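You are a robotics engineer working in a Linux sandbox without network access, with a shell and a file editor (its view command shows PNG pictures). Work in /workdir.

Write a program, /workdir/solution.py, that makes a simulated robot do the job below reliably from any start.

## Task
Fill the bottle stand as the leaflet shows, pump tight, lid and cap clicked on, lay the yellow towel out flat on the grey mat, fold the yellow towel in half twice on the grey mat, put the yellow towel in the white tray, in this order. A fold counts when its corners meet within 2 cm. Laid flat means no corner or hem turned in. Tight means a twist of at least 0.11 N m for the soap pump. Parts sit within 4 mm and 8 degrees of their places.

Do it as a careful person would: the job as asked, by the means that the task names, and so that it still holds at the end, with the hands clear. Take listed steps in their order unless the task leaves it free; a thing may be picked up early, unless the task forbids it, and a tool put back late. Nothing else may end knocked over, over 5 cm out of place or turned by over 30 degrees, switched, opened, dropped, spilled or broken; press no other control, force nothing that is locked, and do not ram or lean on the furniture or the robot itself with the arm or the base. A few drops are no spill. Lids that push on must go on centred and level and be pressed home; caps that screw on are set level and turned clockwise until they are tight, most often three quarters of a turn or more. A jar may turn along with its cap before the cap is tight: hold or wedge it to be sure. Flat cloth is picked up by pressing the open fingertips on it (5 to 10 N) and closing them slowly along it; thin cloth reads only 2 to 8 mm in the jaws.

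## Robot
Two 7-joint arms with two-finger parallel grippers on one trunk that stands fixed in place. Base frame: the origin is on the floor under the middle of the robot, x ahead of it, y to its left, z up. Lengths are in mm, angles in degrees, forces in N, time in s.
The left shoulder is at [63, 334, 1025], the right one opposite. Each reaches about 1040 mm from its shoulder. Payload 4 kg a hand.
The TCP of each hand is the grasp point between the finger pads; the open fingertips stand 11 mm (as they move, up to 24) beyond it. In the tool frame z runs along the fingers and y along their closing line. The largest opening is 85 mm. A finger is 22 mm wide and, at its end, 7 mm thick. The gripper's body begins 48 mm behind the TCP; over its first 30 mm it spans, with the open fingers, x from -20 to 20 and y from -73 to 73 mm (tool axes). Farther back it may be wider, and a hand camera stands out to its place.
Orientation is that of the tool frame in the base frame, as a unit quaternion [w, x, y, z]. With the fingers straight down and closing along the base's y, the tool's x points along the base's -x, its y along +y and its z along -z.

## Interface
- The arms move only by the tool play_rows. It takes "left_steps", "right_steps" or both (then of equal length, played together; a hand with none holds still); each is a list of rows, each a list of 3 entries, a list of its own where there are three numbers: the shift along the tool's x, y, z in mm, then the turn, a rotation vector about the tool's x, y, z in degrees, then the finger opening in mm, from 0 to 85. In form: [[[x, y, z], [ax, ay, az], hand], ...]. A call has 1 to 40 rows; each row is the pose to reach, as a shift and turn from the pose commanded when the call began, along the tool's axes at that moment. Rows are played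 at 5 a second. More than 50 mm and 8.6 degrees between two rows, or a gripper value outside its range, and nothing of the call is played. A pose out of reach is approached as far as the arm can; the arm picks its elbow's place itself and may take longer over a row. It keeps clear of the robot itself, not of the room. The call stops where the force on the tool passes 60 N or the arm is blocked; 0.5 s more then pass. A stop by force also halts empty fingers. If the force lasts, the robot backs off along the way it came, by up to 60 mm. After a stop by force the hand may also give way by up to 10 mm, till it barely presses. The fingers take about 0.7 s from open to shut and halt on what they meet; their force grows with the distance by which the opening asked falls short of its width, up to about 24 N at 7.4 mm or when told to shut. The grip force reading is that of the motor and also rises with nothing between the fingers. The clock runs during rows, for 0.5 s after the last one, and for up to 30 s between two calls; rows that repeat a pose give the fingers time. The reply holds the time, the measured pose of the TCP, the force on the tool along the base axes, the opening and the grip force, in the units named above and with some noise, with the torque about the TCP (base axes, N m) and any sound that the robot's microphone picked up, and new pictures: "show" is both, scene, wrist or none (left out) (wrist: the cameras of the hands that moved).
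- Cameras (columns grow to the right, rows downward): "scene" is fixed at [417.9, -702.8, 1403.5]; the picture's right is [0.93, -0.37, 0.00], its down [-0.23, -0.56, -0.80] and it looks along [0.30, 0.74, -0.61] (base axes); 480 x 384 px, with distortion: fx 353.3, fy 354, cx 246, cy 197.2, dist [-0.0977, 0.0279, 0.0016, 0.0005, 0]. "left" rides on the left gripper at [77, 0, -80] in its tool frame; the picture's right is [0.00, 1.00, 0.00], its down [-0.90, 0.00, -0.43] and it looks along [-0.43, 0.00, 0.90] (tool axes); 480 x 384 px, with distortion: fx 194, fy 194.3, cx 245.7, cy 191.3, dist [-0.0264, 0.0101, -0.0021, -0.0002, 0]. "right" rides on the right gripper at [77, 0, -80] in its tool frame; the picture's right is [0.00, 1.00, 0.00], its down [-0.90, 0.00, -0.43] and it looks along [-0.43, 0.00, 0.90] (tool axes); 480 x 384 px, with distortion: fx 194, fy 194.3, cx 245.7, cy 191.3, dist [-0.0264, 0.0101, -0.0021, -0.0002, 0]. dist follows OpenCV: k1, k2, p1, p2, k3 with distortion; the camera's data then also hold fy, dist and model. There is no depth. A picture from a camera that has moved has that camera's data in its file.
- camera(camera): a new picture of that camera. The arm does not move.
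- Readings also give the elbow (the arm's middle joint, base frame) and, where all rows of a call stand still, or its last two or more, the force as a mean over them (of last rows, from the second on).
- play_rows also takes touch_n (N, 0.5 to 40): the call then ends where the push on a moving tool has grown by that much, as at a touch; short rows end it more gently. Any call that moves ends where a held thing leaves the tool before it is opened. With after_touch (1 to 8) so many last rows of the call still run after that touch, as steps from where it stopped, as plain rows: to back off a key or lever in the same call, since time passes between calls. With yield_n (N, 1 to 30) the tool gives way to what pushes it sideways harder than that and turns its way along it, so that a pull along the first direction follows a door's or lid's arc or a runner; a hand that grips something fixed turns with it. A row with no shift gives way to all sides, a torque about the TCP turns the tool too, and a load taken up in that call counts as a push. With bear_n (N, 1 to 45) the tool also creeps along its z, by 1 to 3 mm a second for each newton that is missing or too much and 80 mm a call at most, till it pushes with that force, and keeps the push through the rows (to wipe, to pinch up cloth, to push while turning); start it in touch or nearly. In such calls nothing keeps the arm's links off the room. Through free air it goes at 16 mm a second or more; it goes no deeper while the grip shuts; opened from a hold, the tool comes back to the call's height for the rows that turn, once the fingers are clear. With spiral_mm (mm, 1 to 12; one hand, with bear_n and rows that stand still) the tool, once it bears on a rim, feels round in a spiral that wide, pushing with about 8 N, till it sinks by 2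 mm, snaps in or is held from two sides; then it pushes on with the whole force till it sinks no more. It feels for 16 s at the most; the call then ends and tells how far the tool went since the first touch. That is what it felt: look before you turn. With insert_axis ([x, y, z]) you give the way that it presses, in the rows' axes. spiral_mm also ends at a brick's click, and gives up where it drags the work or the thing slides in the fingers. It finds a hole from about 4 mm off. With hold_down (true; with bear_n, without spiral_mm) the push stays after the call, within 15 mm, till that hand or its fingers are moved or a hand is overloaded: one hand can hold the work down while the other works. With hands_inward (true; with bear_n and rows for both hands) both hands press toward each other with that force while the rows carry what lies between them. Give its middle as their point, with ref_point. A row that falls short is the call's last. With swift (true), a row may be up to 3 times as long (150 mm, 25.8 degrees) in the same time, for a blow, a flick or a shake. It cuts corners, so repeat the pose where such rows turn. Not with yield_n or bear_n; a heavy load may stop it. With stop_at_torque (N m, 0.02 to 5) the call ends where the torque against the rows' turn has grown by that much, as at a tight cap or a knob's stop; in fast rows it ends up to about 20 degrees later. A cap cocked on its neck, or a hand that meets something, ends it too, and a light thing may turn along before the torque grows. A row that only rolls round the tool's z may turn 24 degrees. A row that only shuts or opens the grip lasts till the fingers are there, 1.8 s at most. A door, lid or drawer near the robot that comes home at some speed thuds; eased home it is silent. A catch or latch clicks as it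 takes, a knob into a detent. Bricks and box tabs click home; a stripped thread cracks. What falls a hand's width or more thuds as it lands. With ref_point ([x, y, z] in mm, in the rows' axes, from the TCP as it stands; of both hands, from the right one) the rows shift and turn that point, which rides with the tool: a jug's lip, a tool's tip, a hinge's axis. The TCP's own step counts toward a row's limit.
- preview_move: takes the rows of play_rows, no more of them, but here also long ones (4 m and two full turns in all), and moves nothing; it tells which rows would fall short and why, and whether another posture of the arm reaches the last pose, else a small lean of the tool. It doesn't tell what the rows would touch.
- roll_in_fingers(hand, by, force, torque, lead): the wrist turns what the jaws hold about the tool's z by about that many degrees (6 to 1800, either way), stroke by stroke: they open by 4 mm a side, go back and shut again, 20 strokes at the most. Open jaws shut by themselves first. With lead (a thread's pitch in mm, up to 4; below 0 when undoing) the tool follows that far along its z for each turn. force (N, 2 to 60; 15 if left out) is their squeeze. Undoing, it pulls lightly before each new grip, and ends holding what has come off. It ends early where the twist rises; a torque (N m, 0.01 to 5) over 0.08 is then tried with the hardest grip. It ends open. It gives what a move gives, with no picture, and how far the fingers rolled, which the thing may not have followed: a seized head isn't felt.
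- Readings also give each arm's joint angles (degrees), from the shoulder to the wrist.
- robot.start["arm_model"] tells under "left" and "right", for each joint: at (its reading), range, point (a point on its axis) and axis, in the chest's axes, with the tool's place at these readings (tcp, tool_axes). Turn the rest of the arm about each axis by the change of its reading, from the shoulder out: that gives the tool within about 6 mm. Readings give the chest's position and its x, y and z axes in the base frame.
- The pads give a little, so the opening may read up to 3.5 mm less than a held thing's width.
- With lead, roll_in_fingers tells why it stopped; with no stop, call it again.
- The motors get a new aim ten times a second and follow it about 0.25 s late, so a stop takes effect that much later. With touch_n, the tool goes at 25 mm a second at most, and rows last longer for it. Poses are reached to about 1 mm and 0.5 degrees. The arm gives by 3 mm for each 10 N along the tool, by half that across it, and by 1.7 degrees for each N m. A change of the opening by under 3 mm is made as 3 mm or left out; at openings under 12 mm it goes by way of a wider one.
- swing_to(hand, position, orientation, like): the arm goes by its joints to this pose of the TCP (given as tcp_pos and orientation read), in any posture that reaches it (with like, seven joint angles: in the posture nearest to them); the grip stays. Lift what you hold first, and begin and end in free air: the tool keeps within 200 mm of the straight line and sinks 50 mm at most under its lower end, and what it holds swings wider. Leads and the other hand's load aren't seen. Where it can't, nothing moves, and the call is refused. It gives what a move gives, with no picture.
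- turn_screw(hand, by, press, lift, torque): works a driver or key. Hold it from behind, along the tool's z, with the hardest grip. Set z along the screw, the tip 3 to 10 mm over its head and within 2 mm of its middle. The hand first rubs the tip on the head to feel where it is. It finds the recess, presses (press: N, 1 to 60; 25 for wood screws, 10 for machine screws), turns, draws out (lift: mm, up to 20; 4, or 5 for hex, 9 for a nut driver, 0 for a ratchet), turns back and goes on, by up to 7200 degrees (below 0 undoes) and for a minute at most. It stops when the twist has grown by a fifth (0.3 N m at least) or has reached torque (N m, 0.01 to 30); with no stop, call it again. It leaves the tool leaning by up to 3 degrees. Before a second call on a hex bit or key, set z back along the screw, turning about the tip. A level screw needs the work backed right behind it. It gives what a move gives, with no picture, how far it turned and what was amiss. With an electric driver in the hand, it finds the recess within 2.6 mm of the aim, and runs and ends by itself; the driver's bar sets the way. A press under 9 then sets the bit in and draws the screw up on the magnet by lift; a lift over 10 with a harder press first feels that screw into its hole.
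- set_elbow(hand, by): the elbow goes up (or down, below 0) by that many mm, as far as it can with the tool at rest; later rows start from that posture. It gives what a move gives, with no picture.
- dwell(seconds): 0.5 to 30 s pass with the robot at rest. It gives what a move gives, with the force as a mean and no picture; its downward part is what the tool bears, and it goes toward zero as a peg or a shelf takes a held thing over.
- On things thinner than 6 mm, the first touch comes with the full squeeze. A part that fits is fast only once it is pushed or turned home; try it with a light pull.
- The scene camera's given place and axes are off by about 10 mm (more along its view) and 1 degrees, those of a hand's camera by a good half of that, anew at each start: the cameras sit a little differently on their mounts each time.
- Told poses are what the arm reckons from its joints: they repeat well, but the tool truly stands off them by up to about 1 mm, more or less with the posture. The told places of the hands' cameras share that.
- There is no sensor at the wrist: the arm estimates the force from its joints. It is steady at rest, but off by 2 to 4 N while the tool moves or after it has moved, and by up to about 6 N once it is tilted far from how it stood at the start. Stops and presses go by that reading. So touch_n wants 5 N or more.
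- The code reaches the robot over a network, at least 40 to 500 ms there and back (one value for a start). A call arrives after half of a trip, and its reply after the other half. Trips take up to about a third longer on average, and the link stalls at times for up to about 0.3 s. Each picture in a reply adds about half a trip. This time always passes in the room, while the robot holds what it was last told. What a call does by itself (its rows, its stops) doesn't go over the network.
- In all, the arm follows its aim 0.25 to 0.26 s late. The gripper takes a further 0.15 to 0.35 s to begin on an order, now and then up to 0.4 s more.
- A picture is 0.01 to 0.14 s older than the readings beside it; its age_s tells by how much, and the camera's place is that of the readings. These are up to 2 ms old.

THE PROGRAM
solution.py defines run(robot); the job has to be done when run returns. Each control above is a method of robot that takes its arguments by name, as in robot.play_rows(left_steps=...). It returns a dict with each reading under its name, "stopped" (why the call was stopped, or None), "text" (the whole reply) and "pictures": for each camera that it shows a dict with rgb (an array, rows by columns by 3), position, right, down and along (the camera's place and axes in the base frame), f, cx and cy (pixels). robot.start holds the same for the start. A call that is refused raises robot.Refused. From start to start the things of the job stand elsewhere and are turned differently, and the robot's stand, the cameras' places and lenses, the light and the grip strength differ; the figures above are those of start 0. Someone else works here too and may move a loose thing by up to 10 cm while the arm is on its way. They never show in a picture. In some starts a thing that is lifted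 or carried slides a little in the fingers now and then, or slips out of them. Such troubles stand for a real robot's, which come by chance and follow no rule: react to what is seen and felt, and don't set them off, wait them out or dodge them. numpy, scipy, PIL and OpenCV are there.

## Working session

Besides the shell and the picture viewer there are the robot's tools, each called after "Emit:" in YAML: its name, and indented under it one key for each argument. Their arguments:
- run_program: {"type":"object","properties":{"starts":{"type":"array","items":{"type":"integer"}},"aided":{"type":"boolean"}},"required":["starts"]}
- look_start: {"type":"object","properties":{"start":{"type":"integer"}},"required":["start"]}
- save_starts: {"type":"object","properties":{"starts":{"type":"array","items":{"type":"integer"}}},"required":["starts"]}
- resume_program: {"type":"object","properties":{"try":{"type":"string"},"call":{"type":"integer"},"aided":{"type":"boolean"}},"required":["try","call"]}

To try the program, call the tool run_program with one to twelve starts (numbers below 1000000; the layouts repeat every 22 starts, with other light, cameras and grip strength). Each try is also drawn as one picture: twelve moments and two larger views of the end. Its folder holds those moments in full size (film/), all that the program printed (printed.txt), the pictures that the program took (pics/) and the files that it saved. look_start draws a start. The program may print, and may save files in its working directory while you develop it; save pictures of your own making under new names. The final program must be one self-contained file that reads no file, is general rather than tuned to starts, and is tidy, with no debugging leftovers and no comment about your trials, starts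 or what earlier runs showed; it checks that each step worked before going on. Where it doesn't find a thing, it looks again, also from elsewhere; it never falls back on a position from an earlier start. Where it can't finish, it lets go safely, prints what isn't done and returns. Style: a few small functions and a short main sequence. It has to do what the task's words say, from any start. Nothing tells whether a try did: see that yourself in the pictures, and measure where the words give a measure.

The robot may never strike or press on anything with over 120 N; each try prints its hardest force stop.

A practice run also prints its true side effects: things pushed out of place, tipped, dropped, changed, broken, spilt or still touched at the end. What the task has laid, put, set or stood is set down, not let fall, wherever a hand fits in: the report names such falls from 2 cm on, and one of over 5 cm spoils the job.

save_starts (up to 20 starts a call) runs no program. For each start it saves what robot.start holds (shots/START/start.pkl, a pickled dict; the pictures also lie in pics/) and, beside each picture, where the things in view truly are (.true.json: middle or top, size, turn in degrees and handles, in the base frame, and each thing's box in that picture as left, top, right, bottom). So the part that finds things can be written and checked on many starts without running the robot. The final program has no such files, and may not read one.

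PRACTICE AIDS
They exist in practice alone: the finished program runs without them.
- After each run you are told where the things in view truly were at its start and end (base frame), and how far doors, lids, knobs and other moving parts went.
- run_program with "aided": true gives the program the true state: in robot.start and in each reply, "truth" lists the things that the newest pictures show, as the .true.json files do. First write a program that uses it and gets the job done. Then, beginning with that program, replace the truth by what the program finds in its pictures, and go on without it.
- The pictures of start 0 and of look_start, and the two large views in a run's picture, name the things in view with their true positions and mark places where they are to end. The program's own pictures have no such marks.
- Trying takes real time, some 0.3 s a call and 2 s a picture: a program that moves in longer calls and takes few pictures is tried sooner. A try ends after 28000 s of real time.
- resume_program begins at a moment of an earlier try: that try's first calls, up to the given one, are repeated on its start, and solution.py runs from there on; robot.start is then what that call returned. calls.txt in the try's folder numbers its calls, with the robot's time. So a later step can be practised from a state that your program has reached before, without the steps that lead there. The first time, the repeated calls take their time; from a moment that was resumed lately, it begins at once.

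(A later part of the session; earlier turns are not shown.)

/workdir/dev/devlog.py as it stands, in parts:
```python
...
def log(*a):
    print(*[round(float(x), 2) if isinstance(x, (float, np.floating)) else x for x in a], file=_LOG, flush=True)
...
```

Emit:
run_program:
  starts: [0,2,5,8,11,14,16,18,43,21,12,6]
  aided: true

```text
start 0: the program ran to its end; ended at 455 s after 203 calls; force stops 0; side effects: none; picture: runs/020_start0/film.png
truly, at the start (base frame, mm): soap bottle middle [667.0, 529.0, 791.0], turned -99.0 degrees; freshener jar middle [548.0, 472.0, 767.0], turned 105.0 degrees; gargle bottle middle [617.0, 323.0, 784.0], turned 79.0 degrees; soap pump middle [675.0, 447.0, 763.0], turned -154.0 degrees; vented lid middle [633.0, 634.0, 749.0], turned 169.0 degrees; dosing cap middle [539.0, 321.0, 752.0], turned -68.0 degrees; yellow towel middle [925.0, -164.0, 758.0], its own corners [[898.0, -189.0, 743.0], [948.0, -261.0, 743.0], [961.0, -50.0, 743.0], [773.0, -96.0, 748.0]], 39% lying open; grey mat top [715.0, 90.0, 744.0], turned -90.0 degrees; white tray top [632.0, -280.0, 744.0], turned -87.0 degrees; pump holder middle [655.0, 410.0, 791.0], turned -90.0 degrees; white tray middle [632.0, -280.0, 752.0], turned -87.0 degrees; bottle stand middle [760.0, 413.0, 753.0], turned -90.0 degrees
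truly, at the end (base frame, mm): soap bottle middle [667.0, 529.0, 791.0], turned -99.0 degrees; freshener jar middle [548.0, 472.0, 767.0], turned 105.0 degrees; gargle bottle middle [617.0, 323.0, 784.0], turned 79.0 degrees; soap pump middle [675.0, 447.0, 763.0], turned -154.0 degrees; vented lid middle [633.0, 634.0, 749.0], turned 169.0 degrees; dosing cap middle [539.0, 321.0, 752.0], turned -68.0 degrees; yellow towel middle [654.0, 127.0, 756.0], its own corners [[748.0, -13.0, 747.0], [787.0, 148.0, 747.0], [510.0, 287.0, 765.0], [676.0, 159.0, 747.0]], 42% lying open; grey mat top [715.0, 90.0, 744.0], turned -90.0 degrees; white tray top [632.0, -280.0, 744.0], turned -87.0 degrees; white tray middle [632.0, -280.0, 752.0], turned -87.0 degrees; pump holder middle [655.0, 410.0, 791.0], turned -90.0 degrees; bottle stand middle [760.0, 413.0, 753.0], turned -90.0 degrees

start 2: the program ran to its end; ended at 443 s after 213 calls; force stops 0; side effects: none; picture: runs/020_start2/film.png
truly, at the start (base frame, mm): soap bottle middle [693.0, 617.0, 791.0], turned 82.0 degrees; freshener jar middle [666.0, 503.0, 767.0], turned 101.0 degrees; gargle bottle middle [634.0, 327.0, 784.0], turned 13.0 degrees; soap pump middle [638.0, 427.0, 759.0], turned -29.0 degrees; vented lid middle [546.0, 441.0, 749.0], turned -177.0 degrees; dosing cap middle [566.0, 360.0, 752.0], turned 143.0 degrees; yellow towel middle [877.0, -195.0, 760.0], its own corners [[849.0, -217.0, 743.0], [896.0, -289.0, 743.0], [902.0, -82.0, 748.0], [740.0, -127.0, 774.0]], 35% lying open; grey mat top [715.0, 90.0, 744.0], turned -90.0 degrees; white tray top [645.0, -245.0, 744.0], turned -90.0 degrees; white tray middle [645.0, -245.0, 752.0], turned -90.0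 degrees; pump holder middle [670.0, 428.0, 791.0], turned -78.0 degrees; bottle stand middle [760.0, 413.0, 753.0], turned -90.0 degrees
truly, at the end (base frame, mm): soap bottle middle [693.0, 617.0, 791.0], turned 82.0 degrees; freshener jar middle [666.0, 503.0, 767.0], turned 101.0 degrees; gargle bottle middle [634.0, 327.0, 784.0], turned 13.0 degrees; soap pump middle [638.0, 427.0, 759.0], turned -29.0 degrees; vented lid middle [546.0, 441.0, 749.0], turned -177.0 degrees; dosing cap middle [566.0, 360.0, 752.0], turned 143.0 degrees; yellow towel middle [668.0, 153.0, 759.0], its own corners [[815.0, 38.0, 748.0], [694.0, 85.0, 750.0], [573.0, 173.0, 775.0], [675.0, 56.0, 788.0]], 37% lying open; grey mat top [715.0, 90.0, 744.0], turned -90.0 degrees; white tray top [645.0, -245.0, 744.0], turned -90.0 degrees; white tray middle [645.0, -245.0, 752.0], turned -90.0 degrees; pump holder middle [670.0, 428.0, 791.0], turned -78.0 degrees; bottle stand middle [760.0, 413.0, 753.0], turned -90.0 degrees

start 5: the program ran to its end; ended at 474 s after 202 calls; force stops 0; side effects: none; picture: runs/020_start5/film.png
truly, at the start (base frame, mm): soap bottle middle [637.0, 380.0, 791.0], turned 61.0 degrees; freshener jar middle [591.0, 291.0, 767.0], turned -81.0 degrees; gargle bottle middle [621.0, 130.0, 784.0], turned -76.0 degrees; soap pump middle [508.0, 372.0, 752.0], turned 103.0 degrees; vented lid middle [541.0, 189.0, 749.0], turned -83.0 degrees; dosing cap middle [539.0, 113.0, 752.0], turned -142.0 degrees; yellow towel middle [944.0, -442.0, 759.0], its own corners [[912.0, -443.0, 743.0], [939.0, -536.0, 743.0], [1068.0, -354.0, 744.0], [847.0, -320.0, 744.0]], 39% lying open; grey mat top [715.0, -110.0, 744.0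], turned -90.0 degrees; white tray top [626.0, -435.0, 744.0], turned -91.0 degrees; pump holder middle [655.0, 210.0, 791.0], turned -90.0 degrees; white tray middle [626.0, -435.0, 752.0], turned -91.0 degrees; bottle stand middle [760.0, 213.0, 753.0], turned -90.0 degrees
truly, at the end (base frame, mm): soap bottle middle [637.0, 380.0, 791.0], turned 61.0 degrees; freshener jar middle [591.0, 291.0, 767.0], turned -81.0 degrees; gargle bottle middle [621.0, 130.0, 784.0], turned -76.0 degrees; vented lid middle [541.0, 189.0, 749.0], turned -83.0 degrees; dosing cap middle [539.0, 113.0, 752.0], turned -142.0 degrees; yellow towel middle [621.0, -123.0, 751.0], its own corners [[697.0, 17.0, 749.0], [686.0, 46.0, 749.0], [714.0, -261.0, 747.0], [675.0, -291.0, 747.0]], 54% lying open; grey mat top [715.0, -110.0, 744.0], turned -90.0 degrees; white tray top [626.0, -435.0, 744.0], turned -91.0 degrees; white tray middle [626.0, -435.0, 752.0], turned -91.0 degrees; pump holder middle [655.0, 210.0, 791.0], turned -90.0 degrees

start 8: the program ran to its end; ended at 437 s after 191 calls; force stops 0; side effects: none; picture: runs/020_start8/film.png
truly, at the start (base frame, mm): soap bottle middle [655.0, 498.0, 791.0], turned -90.0 degrees; freshener jar middle [569.0, 585.0, 767.0], turned -96.0 degrees; gargle bottle middle [630.0, 341.0, 784.0], turned -102.0 degrees; soap pump middle [487.0, 556.0, 752.0], turned 155.0 degrees; vented lid middle [567.0, 498.0, 749.0], turned -141.0 degrees; dosing cap middle [536.0, 361.0, 752.0], turned -123.0 degrees; yellow towel middle [943.0, -196.0, 760.0], its own corners [[909.0, -218.0, 743.0], [985.0, -288.0, 743.0], [978.0, -51.0, 744.0], [808.0, -168.0, 743.0]], 35% lying open; grey mat top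 [715.0, 90.0, 744.0], turned -90.0 degrees; white tray top [637.0, -283.0, 744.0], turned -88.0 degrees; white tray middle [637.0, -283.0, 752.0], turned -88.0 degrees
truly, at the end (base frame, mm): soap bottle middle [655.0, 498.0, 791.0], turned -90.0 degrees; freshener jar middle [569.0, 585.0, 767.0], turned -96.0 degrees; gargle bottle middle [630.0, 341.0, 784.0], turned -102.0 degrees; soap pump middle [487.0, 556.0, 752.0], turned 155.0 degrees; vented lid middle [567.0, 498.0, 749.0], turned -141.0 degrees; dosing cap middle [536.0, 361.0, 752.0], turned -123.0 degrees; yellow towel middle [783.0, 26.0, 755.0], its own corners [[667.0, -7.0, 748.0], [851.0, -100.0, 748.0], [814.0, -97.0, 747.0], [874.0, 182.0, 747.0]], 47% lying open; grey mat top [715.0, 90.0, 744.0], turned -90.0 degrees; white tray top [637.0, -283.0, 744.0], turned -88.0 degrees; white tray middle [637.0, -283.0, 752.0], turned -88.0 degrees; pump holder middle [655.0, 410.0, 791.0], turned -90.0 degrees; bottle stand middle [760.0, 413.0, 753.0], turned -90.0 degrees

start 11: the program ran to its end; ended at 469 s after 215 calls; force stops 0; side effects: none; picture: runs/020_start11/film.png
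truly, at the start (base frame, mm): soap bottle middle [729.0, 580.0, 791.0], turned 173.0 degrees; freshener jar middle [547.0, 467.0, 767.0], turned 178.0 degrees; gargle bottle middle [667.0, 357.0, 784.0], turned 176.0 degrees; soap pump middle [595.0, 395.0, 752.0], turned -174.0 degrees; vented lid middle [561.0, 583.0, 749.0], turned 125.0 degrees; dosing cap middle [552.0, 312.0, 752.0], turned 40.0 degrees; yellow towel middle [877.0, -194.0, 760.0], its own corners [[849.0, -217.0, 743.0], [897.0, -289.0, 743.0], [902.0, -82.0, 748.0], [737.0, -127.0, 773.0]], 35% lying open; grey mat top [715.0, 90.0, 744.0], turned -90.0 degrees; white tray top [640.0, -252.0, 744.0], turned -88.0 degrees; pump holder middle [655.0, 426.0, 791.0], turned -88.0 degrees; white tray middle [640.0, -252.0, 752.0], turned -88.0 degrees; bottle stand middle [760.0, 413.0, 753.0], turned -90.0 degrees
truly, at the end (base frame, mm): soap bottle middle [729.0, 580.0, 791.0], turned 173.0 degrees; freshener jar middle [547.0, 467.0, 767.0], turned 178.0 degrees; gargle bottle middle [667.0, 357.0, 784.0], turned 176.0 degrees; soap pump middle [595.0, 395.0, 752.0], turned -174.0 degrees; dosing cap middle [552.0, 312.0, 752.0], turned 40.0 degrees; yellow towel middle [716.0, 81.0, 747.0], its own corners [[563.0, -70.0, 747.0], [558.0, 225.0, 747.0], [874.0, 233.0, 747.0], [869.0, -59.0, 751.0]], 99% lying open; grey mat top [715.0, 90.0, 744.0], turned -90.0 degrees; white tray top [640.0, -252.0, 744.0], turned -88.0 degrees; white tray middle [640.0, -252.0, 752.0], turned -88.0 degrees; pump holder middle [655.0, 426.0, 791.0], turned -88.0 degrees; bottle stand middle [760.0, 413.0, 753.0], turned -90.0 degrees

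start 14: the program ran to its end; ended at 437 s after 199 calls; force stops 0; side effects: none; picture: runs/020_start14/film.png
truly, at the start (base frame, mm): soap bottle middle [716.0, 581.0, 791.0], turned -30.0 degrees; freshener jar middle [602.0, 572.0, 767.0], turned -112.0 degrees; gargle bottle middle [674.0, 338.0, 784.0], turned -87.0 degrees; soap pump middle [641.0, 454.0, 752.0], turned -179.0 degrees; vented lid middle [544.0, 434.0, 749.0], turned -53.0 degrees; dosing cap middle [580.0, 341.0, 752.0], turned 131.0 degrees; yellow towel middle [934.0, -191.0, 760.0], its own corners [[894.0, -226.0, 743.0], [979.0, -285.0, 743.0], [978.0, -50.0, 745.0], [804.0, -179.0, 743.0]], 34% lying open; grey mat top [715.0, 90.0, 744.0], turned -90.0 degrees; white tray top [636.0, -261.0, 744.0], turned -89.0 degrees; pump holder middle [633.0, 431.0, 791.0], turned -95.0 degrees; bottle stand middle [760.0, 413.0, 753.0], turned -90.0 degrees; white tray middle [636.0, -261.0, 752.0], turned -89.0 degrees
truly, at the end (base frame, mm): soap bottle middle [716.0, 581.0, 791.0], turned -30.0 degrees; freshener jar middle [602.0, 572.0, 767.0], turned -112.0 degrees; gargle bottle middle [674.0, 338.0, 784.0], turned -87.0 degrees; soap pump middle [641.0, 454.0, 752.0], turned -179.0 degrees; vented lid middle [544.0, 434.0, 749.0], turned -53.0 degrees; dosing cap middle [580.0, 341.0, 752.0], turned 131.0 degrees; yellow towel middle [621.0, 164.0, 765.0], its own corners [[685.0, 144.0, 747.0], [668.0, 179.0, 747.0], [704.0, 110.0, 755.0], [712.0, 116.0, 747.0]], 22% lying open; grey mat top [715.0, 90.0, 744.0], turned -90.0 degrees; white tray top [636.0, -261.0, 744.0], turned -89.0 degrees; white tray middle [636.0, -261.0, 752.0], turned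 -89.0 degrees; pump holder middle [633.0, 431.0, 791.0], turned -95.0 degrees; bottle stand middle [760.0, 413.0, 753.0], turned -90.0 degrees

start 16: the program ran to its end; ended at 476 s after 217 calls; force stops 0; side effects: none; picture: runs/020_start16/film.png
truly, at the start (base frame, mm): soap bottle middle [646.0, 610.0, 791.0], turned -53.0 degrees; freshener jar middle [560.0, 464.0, 767.0], turned -85.0 degrees; gargle bottle middle [682.0, 491.0, 784.0], turned -82.0 degrees; soap pump middle [649.0, 333.0, 759.0], turned 47.0 degrees; vented lid middle [544.0, 585.0, 749.0], turned -47.0 degrees; dosing cap middle [534.0, 382.0, 752.0], turned -116.0 degrees; yellow towel middle [901.0, -219.0, 758.0], its own corners [[878.0, -246.0, 743.0], [927.0, -320.0, 744.0], [959.0, -92.0, 745.0], [749.0, -146.0, 744.0]], 36% lying open; grey mat top [715.0, 90.0, 744.0], turned -90.0 degrees; white tray top [625.0, -278.0, 744.0], turned -89.0 degrees; pump holder middle [655.0, 410.0, 791.0], turned -90.0 degrees; bottle stand middle [760.0, 413.0, 753.0], turned -90.0 degrees; white tray middle [625.0, -278.0, 752.0], turned -89.0 degrees
truly, at the end (base frame, mm): soap bottle middle [646.0, 610.0, 791.0], turned -53.0 degrees; freshener jar middle [560.0, 464.0, 767.0], turned -85.0 degrees; gargle bottle middle [682.0, 491.0, 784.0], turned -82.0 degrees; soap pump middle [649.0, 333.0, 759.0], turned 47.0 degrees; vented lid middle [544.0, 585.0, 749.0], turned -47.0 degrees; dosing cap middle [534.0, 382.0, 752.0], turned -116.0 degrees; yellow towel middle [792.0, 91.0, 757.0], its own corners [[830.0, -103.0, 747.0], [824.0, 46.0, 768.0], [851.0, 171.0, 763.0], [680.0, 53.0, 750.0]], 38% lying open; grey mat top [715.0, 90.0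, 744.0], turned -90.0 degrees; white tray top [625.0, -278.0, 744.0], turned -89.0 degrees; white tray middle [625.0, -278.0, 752.0], turned -89.0 degrees; pump holder middle [655.0, 410.0, 791.0], turned -90.0 degrees; bottle stand middle [760.0, 413.0, 753.0], turned -90.0 degrees

start 18: the program ran to its end; ended at 442 s after 206 calls; force stops 0; side effects: none; picture: runs/020_start18/film.png
truly, at the start (base frame, mm): soap bottle middle [870.0, -208.0, 791.0], turned 21.0 degrees; freshener jar middle [721.0, -88.0, 767.0], turned 125.0 degrees; gargle bottle middle [628.0, -300.0, 784.0], turned -141.0 degrees; soap pump middle [662.0, -124.0, 752.0], turned -132.0 degrees; vented lid middle [548.0, -178.0, 749.0], turned -21.0 degrees; dosing cap middle [583.0, -250.0, 752.0], turned -177.0 degrees; yellow towel middle [468.0, -842.0, 758.0], its own corners [[424.0, -835.0, 743.0], [402.0, -918.0, 743.0], [593.0, -803.0, 743.0], [414.0, -684.0, 749.0]], 41% lying open; grey mat top [499.0, -513.0, 744.0], turned -135.0 degrees; white tray top [182.0, -719.0, 744.0], turned -138.0 degrees; pump holder middle [679.0, -192.0, 791.0], turned -140.0 degrees; white tray middle [182.0, -719.0, 752.0], turned -138.0 degrees
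truly, at the end (base frame, mm): soap bottle middle [870.0, -208.0, 791.0], turned 21.0 degrees; freshener jar middle [721.0, -88.0, 767.0], turned 125.0 degrees; gargle bottle middle [645.0, -293.0, 784.0], turned -137.0 degrees; soap pump middle [662.0, -124.0, 752.0], turned -132.0 degrees; vented lid middle [548.0, -178.0, 749.0], turned -21.0 degrees; dosing cap middle [583.0, -250.0, 752.0], turned -177.0 degrees; yellow towel middle [514.0, -391.0, 759.0], its own corners [[435.0, -458.0, 757.0], [433.0, -425.0, 747.0], [416.0, -434.0, 748.0], [438.0, -459.0, 747.0]], 27% lying open; grey mat top [499.0, -513.0, 744.0], turned -135.0 degrees; white tray top [182.0, -719.0, 744.0], turned -138.0 degrees; pump holder middle [679.0, -192.0, 791.0], turned -140.0 degrees; bottle stand middle [759.0, -316.0, 753.0], turned -135.0 degrees; white tray middle [182.0, -719.0, 752.0], turned -138.0 degrees

start 43: the program ran to its end; ended at 459 s after 203 calls; force stops 0; side effects: none; picture: runs/020_start43/film.png
truly, at the start (base frame, mm): soap bottle middle [703.0, -115.0, 791.0], turned 159.0 degrees; freshener jar middle [627.0, -170.0, 767.0], turned -114.0 degrees; gargle bottle middle [905.0, -186.0, 784.0], turned -131.0 degrees; soap pump middle [739.0, -181.0, 752.0], turned 41.0 degrees; vented lid middle [635.0, -296.0, 749.0], turned -168.0 degrees; dosing cap middle [577.0, -244.0, 752.0], turned 150.0 degrees; yellow towel middle [436.0, -889.0, 759.0], its own corners [[386.0, -865.0, 743.0], [368.0, -952.0, 743.0], [582.0, -913.0, 745.0], [446.0, -743.0, 743.0]], 36% lying open; grey mat top [499.0, -513.0, 744.0], turned -135.0 degrees; white tray top [197.0, -708.0, 744.0], turned -137.0 degrees; white tray middle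 [197.0, -708.0, 752.0], turned -137.0 degrees; leaflet middle [834.0, -634.0, 873.0], turned -127.0 degrees
truly, at the end (base frame, mm): soap bottle middle [703.0, -115.0, 791.0], turned 159.0 degrees; freshener jar middle [627.0, -170.0, 767.0], turned -114.0 degrees; gargle bottle middle [905.0, -186.0, 784.0], turned -131.0 degrees; soap pump middle [739.0, -181.0, 752.0], turned 41.0 degrees; vented lid middle [635.0, -296.0, 749.0], turned -168.0 degrees; dosing cap middle [577.0, -244.0, 752.0], turned 150.0 degrees; yellow towel middle [416.0, -543.0, 754.0], its own corners [[377.0, -595.0, 747.0], [269.0, -535.0, 750.0], [269.0, -524.0, 753.0], [484.0, -709.0, 752.0]], 47% lying open; grey mat top [499.0, -513.0, 744.0], turned -135.0 degrees; white tray top [197.0, -708.0, 744.0], turned -137.0 degrees; white tray middle [197.0, -708.0, 752.0], turned -137.0 degrees

start 21: the program ran to its end; ended at 1007 s after 494 calls; force stops 0; side effects: none; picture: runs/020_start21/film.png
truly, at the start (base frame, mm): soap bottle middle [703.0, -115.0, 791.0], turned 159.0 degrees; freshener jar middle [627.0, -170.0, 767.0], turned -114.0 degrees; gargle bottle middle [905.0, -186.0, 784.0], turned -131.0 degrees; soap pump middle [739.0, -181.0, 752.0], turned 41.0 degrees; vented lid middle [635.0, -296.0, 749.0], turned -168.0 degrees; dosing cap middle [577.0, -244.0, 752.0], turned 150.0 degrees; yellow towel middle [436.0, -889.0, 759.0], its own corners [[386.0, -865.0, 743.0], [368.0, -952.0, 743.0], [582.0, -913.0, 745.0], [446.0, -743.0, 743.0]], 36% lying open; grey mat top [499.0, -513.0, 744.0], turned -135.0 degrees; white tray top [197.0, -708.0, 744.0], turned -137.0 degrees
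truly, at the end (base frame, mm): soap bottle middle [808.0, -270.0, 797.0], turned -112.0 degrees; freshener jar middle [785.0, -333.0, 773.0], turned -109.0 degrees; gargle bottle middle [763.0, -396.0, 790.0], turned -112.0 degrees; soap pump middle [817.0, -274.0, 818.0], turned 62.0 degrees; vented lid middle [635.0, -296.0, 749.0], turned -168.0 degrees; dosing cap middle [577.0, -244.0, 752.0], turned 150.0 degrees; yellow towel middle [436.0, -889.0, 759.0], its own corners [[386.0, -865.0, 743.0], [368.0, -952.0, 743.0], [582.0, -913.0, 745.0], [446.0, -743.0, 743.0]], 36% lying open; grey mat top [499.0, -513.0, 744.0], turned -135.0 degrees; white tray top [197.0, -708.0, 744.0], turned -137.0 degrees; pump holder middle [694.0, -234.0, 791.0], turned -131.0 degrees; bottle stand middle [786.0, -331.0, 753.0], turned -110.0 degrees
Trying again: a move stopped: stopped in row 7 (right hand): the held thing left the tool; the commanded pose is now the measured one.
Trying again: the fingers met something at the vented lid.
Trying again: the fingers met something at the vented lid.
Trying again: the fingers met something at the vented lid.
Trying again: the fingers met something at the vented lid.
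Trying again: the fingers met something at the vented lid.
Trying again: the fingers met something at the vented lid.
Trying again: the vented lid has moved.
Trying again: the fingers met something at the vented lid.
Trying again: the fingers met something at the vented lid.

start 12: the program ran to its end; ended at 856 s after 409 calls; force stops 0; side effects: none; picture: runs/020_start12/film.png
truly, at the start (base frame, mm): soap bottle middle [557.0, 549.0, 791.0], turned 27.0 degrees; freshener jar middle [706.0, 628.0, 767.0], turned -137.0 degrees; gargle bottle middle [675.0, 358.0, 784.0], turned -102.0 degrees; soap pump middle [656.0, 474.0, 764.0], turned 114.0 degrees; vented lid middle [541.0, 412.0, 749.0], turned -80.0 degrees; dosing cap middle [500.0, 335.0, 752.0], turned 142.0 degrees; yellow towel middle [877.0, -195.0, 760.0], its own corners [[849.0, -217.0, 743.0], [896.0, -289.0, 743.0], [902.0, -82.0, 748.0], [737.0, -127.0, 773.0]], 35% lying open; grey mat top [715.0, 90.0, 744.0], turned -90.0 degrees; white tray top [637.0, -245.0, 744.0], turned -86.0 degrees; pump holder middle [656.0, 446.0, 791.0], turned -84.0 degrees; bottle stand middle [760.0, 413.0, 753.0], turned -90.0 degrees; white tray middle [637.0, -245.0, 752.0], turned -86.0 degrees
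truly, at the end (base frame, mm): soap bottle middle [765.0, 474.0, 797.0], turned -68.0 degrees; freshener jar middle [794.0, 411.0, 773.0], turned -65.0 degrees; gargle bottle middle [821.0, 351.0, 790.0], turned -69.0 degrees; soap pump middle [775.0, 474.0, 818.0], turned 88.0 degrees; vented lid middle [794.0, 411.0, 801.0], turned -66.0 degrees; dosing cap middle [821.0, 351.0, 825.0], turned 44.0 degrees; yellow towel middle [877.0, -195.0, 760.0], its own corners [[849.0, -217.0, 743.0], [896.0, -289.0, 743.0], [902.0, -82.0, 748.0], [737.0, -127.0, 773.0]], 35% lying open; grey mat top [715.0, 90.0, 744.0], turned -90.0 degrees; white tray top [637.0, -245.0, 744.0], turned -86.0 degrees; bottle stand middle [792.0, 415.0, 753.0], turned -66.0 degrees; leaflet middle [1022.0, 276.0, 873.0], turned -89.0 degrees; pump holder middle [696.0, 446.0, 791.0], turned -75.0 degrees; white tray middle [637.0, -245.0, 752.0], turned -86.0 degrees
Trying again: the soap bottle has moved.

start 6: the program ran to its end; ended at 587 s after 295 calls; force stops 0; side effects: none; picture: runs/020_start6/film.png
truly, at the start (base frame, mm): soap bottle middle [681.0, 462.0, 791.0], turned -5.0 degrees; freshener jar middle [702.0, 629.0, 767.0], turned 99.0 degrees; gargle bottle middle [670.0, 343.0, 784.0], turned -67.0 degrees; soap pump middle [582.0, 332.0, 811.0], turned -96.0 degrees; vented lid middle [554.0, 425.0, 749.0], turned 46.0 degrees; dosing cap middle [538.0, 529.0, 752.0], turned -80.0 degrees; yellow towel middle [945.0, -211.0, 761.0], its own corners [[906.0, -226.0, 743.0], [973.0, -305.0, 743.0], [1001.0, -77.0, 743.0], [830.0, -128.0, 743.0]], 33% lying open; grey mat top [715.0, 90.0, 744.0], turned -90.0 degrees; white tray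 top [632.0, -256.0, 744.0], turned -95.0 degrees; white tray middle [632.0, -256.0, 752.0], turned -95.0 degrees
truly, at the end (base frame, mm): soap bottle middle [764.0, 475.0, 797.0], turned -86.0 degrees; freshener jar middle [769.0, 408.0, 773.0], turned -84.0 degrees; gargle bottle middle [773.0, 341.0, 790.0], turned -86.0 degrees; soap pump middle [770.0, 468.0, 824.0], turned 43.0 degrees; vented lid middle [769.0, 408.0, 801.0], turned -86.0 degrees; dosing cap middle [773.0, 341.0, 825.0], turned 89.0 degrees; yellow towel middle [945.0, -211.0, 761.0], its own corners [[906.0, -226.0, 743.0], [973.0, -305.0, 743.0], [1001.0, -77.0, 743.0], [830.0, -128.0, 743.0]], 33% lying open; grey mat top [715.0, 90.0, 744.0], turned -90.0 degrees; white tray top [632.0, -256.0, 744.0], turned -95.0 degrees; pump holder middle [591.0, 331.0, 791.0], turned -96.0 degrees; bottle stand middle [768.0, 411.0, 753.0], turned -86.0 degrees; leaflet middle [1022.0, 441.0, 873.0], turned -81.0 degrees; white tray middle [632.0, -256.0, 752.0], turned -95.0 degrees
```

```bash
cd /workdir; cat > tools/tw.py <<'E'
import sys, re, json
run = sys.argv[1]
for st in sys.argv[2:]:
    out = []
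    for l in open(f'/workdir/runs/{run}_start{st}/log.txt'):
        w = l.split()
        if not w: continue
        if w[0] == 'TRIAL': out.append(f'\n T{w[1]}@{float(w[2]):.0f}')
        elif w[0] == 'SEEN': out.append(f'[{w[1]}:{w[2]}]')
        elif w[0] == 'PLAN': out.append(w[1][0].upper() + w[1][-1])
        elif w[0] == 'PINCH': out.append('(' + ','.join(re.findall(r'[\d.]+', l)) + ')')
        elif w[0] == 'STRETCH' and w[2] == 'True': out.append('taut')
        elif w[0] == 'TROUBLE': out.append('!' + ' '.join(w[1:])[-22:] + '!')
        elif w[0] == 'RETRY': out.append('v' + w[1])
        elif w[0] in ('F1', 'F2', 'F3'):
            d = json.loads(l[3:]); I = lambda x: str([[int(v) for v in r] for r in x]).replace(' ', '')
            out.append({'F1': lambda: f"F1 err{I(d['err'])} mv{I(d['moved'])}", 'F2': lambda: f"F2 s={d['spread']} {I(d['true'])}", 'F3': lambda: f"F3 s={d['spread']} c={d['centre']} top={d['top']}"}[w[0]]())
        elif w[0].startswith('Traceback'): out.append('CRASH')
    print('==', st, ' '.join(out))
E
python3 tools/tw.py 020 0 2 5 8 11 14 16 18 43
```

```text
== 0 
 T1@74 [38:0.39] Dg (3.2) [51:0.74] Ly (0.0,3.2) [66:0.75] Ly (4.3,4.7) [84:0.72] Ly (6.5,4.7) [102:0.92] Ly (4.3,6.5) [120:1.0] F1 (4.3,6.1) [136:0.52] F1 err[[1,1],[18,-16]] mv[[4,-1],[4,1]] F2 (9.7) [148:0.28] F2 s=32 [[6,-18],[-9,4],[23,0],[5,0]] Ty (3.6) !d a layer of the towel! 
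 T2@351 [164:0.28] Dg (9.7) [176:0.27] Dg (7.2) [190:0.34] Dg (6.5) [203:0.42]
== 2 
 T1@71 [38:0.35] Dg (7.3) [51:0.61] Ly (4.0,4.8) taut [69:0.95] Ly (4.4,6.4) taut [87:0.99] Ly (4.8,5.9) [105:0.99] F1 (4.4,4.0) [121:0.51] F1 err[[-1,3],[16,-10]] mv[[3,0],[-3,1]] F2 (7.7) [133:0.24] F2 s=52 [[-3,-16],[-11,2],[-34,16],[-46,13]] 
 T2@279 [137:0.24] Dg (7.9) [148:0.24] Dg (12.3) [159:0.24] Dg (10.3) [174:0.21] Dg (7.3) [187:0.22] Dg (6.4) [200:0.4] Dg (4.4) [213:0.37]
== 5 
 T1@78 [38:0.39] Dg (4.3) [50:0.78] Ly (4.3,5.2) [68:0.99] F1 (4.9,4.9) [84:0.5] F1 err[[3,4],[7,-5]] mv[[4,0],[3,-1]] F2 (7.6) [96:0.3] F2 s=124 [[-11,-4],[-15,4],[49,-2],[-54,-71]] 
 T2@214 [100:0.3] Ly (10.8,8.8) [115:0.3] Ly (5.6,9.2) taut [133:0.34] Ly (4.9,0.0) [148:0.34] Ly (5.9,4.9) taut [166:0.43] Ly (6.5,4.9) [184:0.51] Ly (4.3,4.9) [202:0.54]
== 8 
 T1@76 [38:0.35] Dg (6.0) [51:0.78] Ly (2.4,6.4) !s now the measured one! [70:0.59] Ly (3.6,0.0) [84:0.58] Ly (4.3,4.3) [102:1.0] F1 (4.1,4.3) [118:0.49] F1 err[[14,18],[23,-22]] mv[[5,0],[-6,8]] F2 (3.2) !d a layer of the towel! [129:0.5] v4 F2 (4.8) !d a layer of the towel! [140:0.51] v1 F2 (4.1) !d a layer of the towel! [151:0.5] v2 
 T2@336 [155:0.5] Ly (6.9,3.6) [173:0.53] Ly (6.0,4.1) [191:0.47]
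== 11 
 T1@74 [38:0.35] Dg (8.0) [49:0.37] Dg (4.1) [62:0.96] F1 (4.1,4.1) [78:0.5] F1 err[[10,1],[4,-6]] mv[[5,-1],[7,-2]] F2 (8.0) [91:0.25] F2 s=52 [[9,-8],[3,2],[-32,14],[-42,4]] 
 T2@181 [95:0.25] Dg (12.5) [108:0.24] Dg (9.7) [121:0.27] Dg (8.0) [134:0.33] Dg (3.2) [147:0.43] Ly (4.3,8.4) [162:0.43] Ly (4.3,6.0) taut [180:0.93] Ly (4.8,6.0) taut [197:0.97] Ly (4.3,4.1) [215:0.99]
== 14 
 T1@74 [38:0.34] Dg (3.7) [51:0.63] Ly (6.8,4.4) [69:0.79] Ly (3.7,4.1) [87:0.97] Ly (4.1,4.4) [105:0.98] F1 (4.4,4.4) [121:0.5] F1 err[[12,4],[7,-5]] mv[[1,-1],[7,-2]] F2 (5.1) !d a layer of the towel! [132:0.5] v4 F2 (7.5) [144:0.27] F2 s=27 [[9,0],[8,6],[35,-1],[20,-13]] Ty (6.5) [156:0.24] F3 s=[27, 26] c=[-0.0, -19.0] top=789.0 
 T2@346 [160:0.24] Dg (9.9) [173:0.24] Dg (8.5) [186:0.25] Dg (11.6) [199:0.22]
== 16 
 T1@73 [38:0.36] Dg (3.8) [51:0.8] Ly (4.5,4.9) [69:0.99] F1 (3.8,4.5) [85:0.51] F1 err[[11,2],[12,-5]] mv[[3,0],[7,-3]] F2 (8.0) [98:0.28] F2 s=32 [[5,-10],[0,3],[32,2],[18,-7]] Ty (4.5) !d a layer of the towel! 
 T2@229 [113:0.28] Dg (8.4) [124:0.27] Dg (10.1) [137:0.27] Dg (11.5) [151:0.2] Dg (8.4) [162:0.21] Dg (10.1) [173:0.22] Dg (5.9) [186:0.35] Dg (6.3) [199:0.31] Ly (5.6,4.9) [217:0.38]
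== 18 
 T1@50 [24:0.41] Dg (3.6) [36:0.95] F1 (2.4,4.0) [52:0.51] F1 err[[-3,-7],[4,-8]] mv[[-1,0],[6,0]] F2 (10.8) [64:0.28] F2 s=38 [[-17,8],[-8,5],[21,-1],[14,-2]] Ty (6.5) [83:0.22] F3 s=[38, 112] c=[11.0, -5.0] top=799.0 
 T2@185 [87:0.22] Dg (8.8) [98:0.23] Dg (12.0) [109:0.24] Dg (11.2) [121:0.25] Dg (7.9) [132:0.25] Dg (6.0) [145:0.24] Dg (8.8) [156:0.25] Dg (8.4) [167:0.24] Dg (8.4) [180:0.26] Dg (9.2) [191:0.27] Ly (7.6,7.6) [206:0.27]
== 43 
 T1@47 [24:0.36] Dg (4.4) [36:0.92] Ly (3.1,3.1) [54:0.98] Ly (3.6,8.0) [69:0.98] F1 (2.3,4.4) [85:0.5] F1 err[[-2,0],[2,1]] mv[[3,-2],[5,1]] F2 (8.4) [99:0.28] F2 s=36 [[-2,3],[-2,3],[34,0],[12,-1]] Ty (2.7) !d a layer of the towel! 
 T2@231 [112:0.28] Ly (6.7,5.7) taut [130:0.33] Ly (4.4,3.6) [148:0.86] Ly (6.3,4.0) taut [166:1.0] F1 (5.7,3.6) ! stopped: out of reach! 
 T3@402 [185:0.51] Ly (4.8,2.3) taut [203:0.47]
```

```bash
cd /workdir; Z=754 python3 tools/ortho.py /tmp/a.png 5 130 0.8 020 0:148 2:133 5:96 11:91 14:144 16:98 18:64 43:99 14:156 18:83; Z=750 python3 tools/ortho.py /tmp/b.png 4 190 0.95 020 0:136 2:121 5:84 8:118 11:78 14:121 16:85 43:85
```

```text
(no output)
```

View /tmp/a.png

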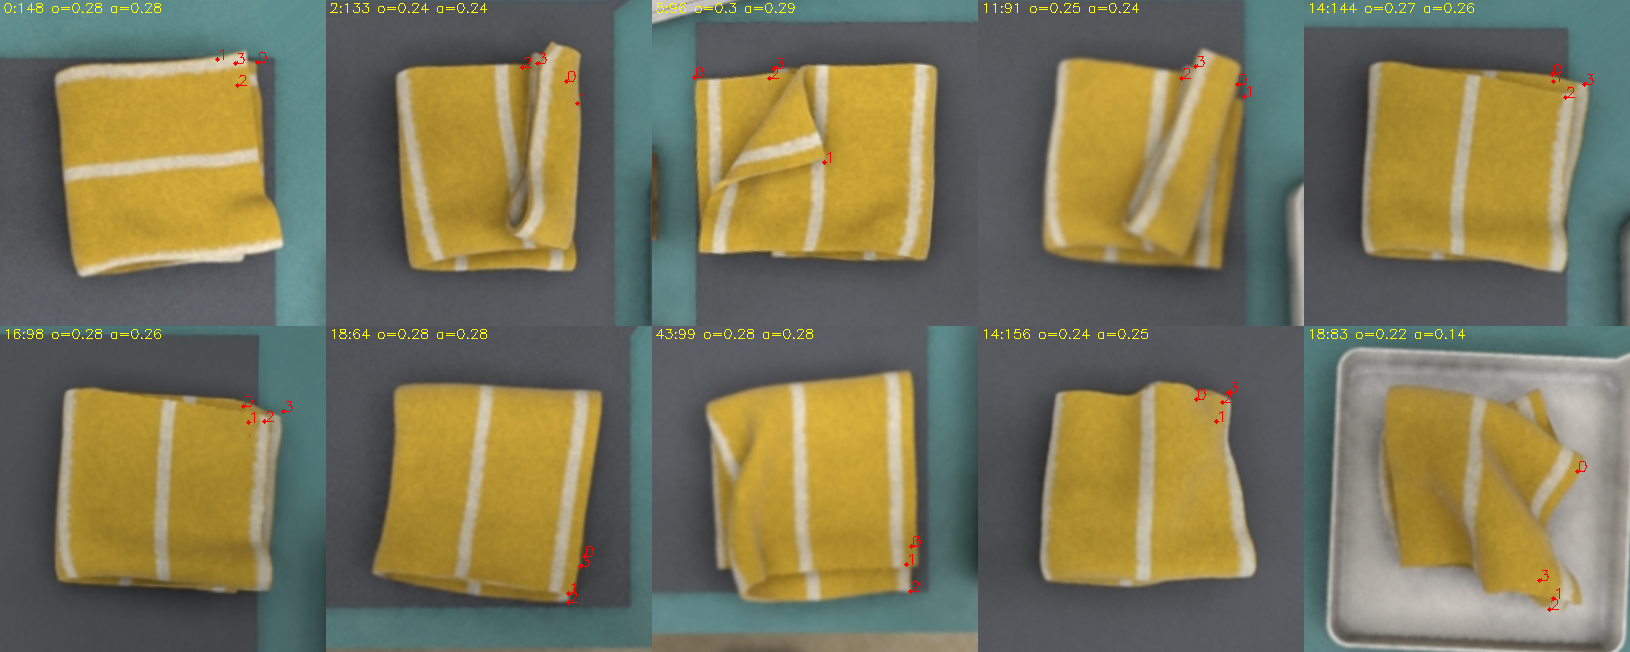

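View /tmp/b.png

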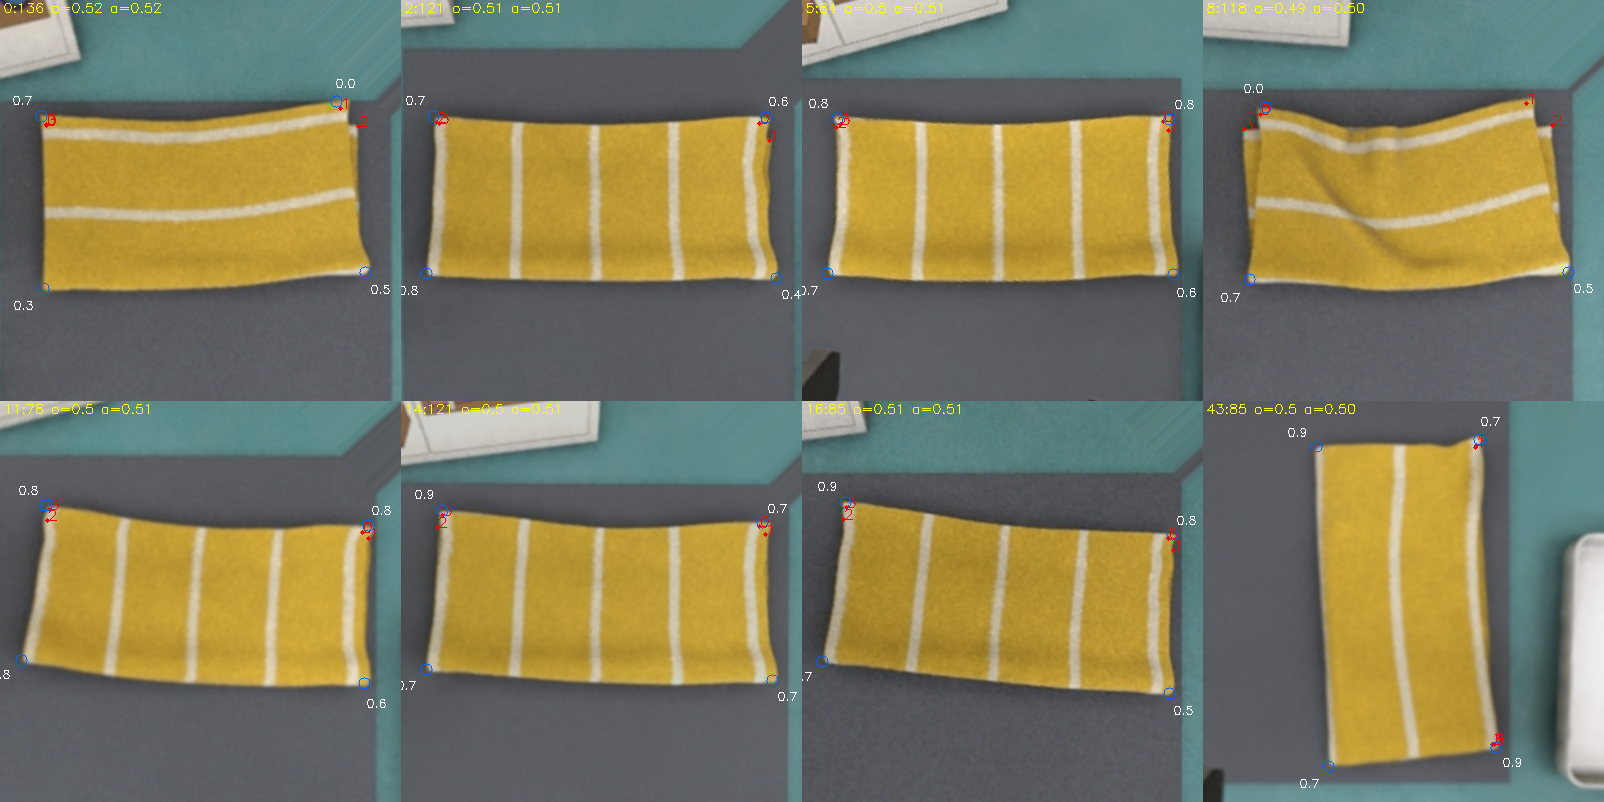

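```bash
cd /workdir; wc -l dev/*.py
```

```text
    31 dev/base0.py
    47 dev/devlog.py
    30 dev/lib.py
   163 dev/m_geometry.py
   220 dev/m_motion.py
   470 dev/m_stand.py
   115 dev/m_things.py
   428 dev/m_towel.py
   188 dev/m_view.py
   273 dev/old2_motion.py
   190 dev/old2_view.py
   177 dev/old_motion.py
   363 dev/old_towel.py
    23 dev/x1.py
     9 dev/x10.py
    15 dev/x11.py
    34 dev/x2.py
    62 dev/x3.py
    63 dev/x4.py
    78 dev/x5.py
    80 dev/x6.py
    34 dev/x7.py
    30 dev/x8.py
    40 dev/x9.py
    77 dev/xc.py
    65 dev/xt.py
  3305 total
```

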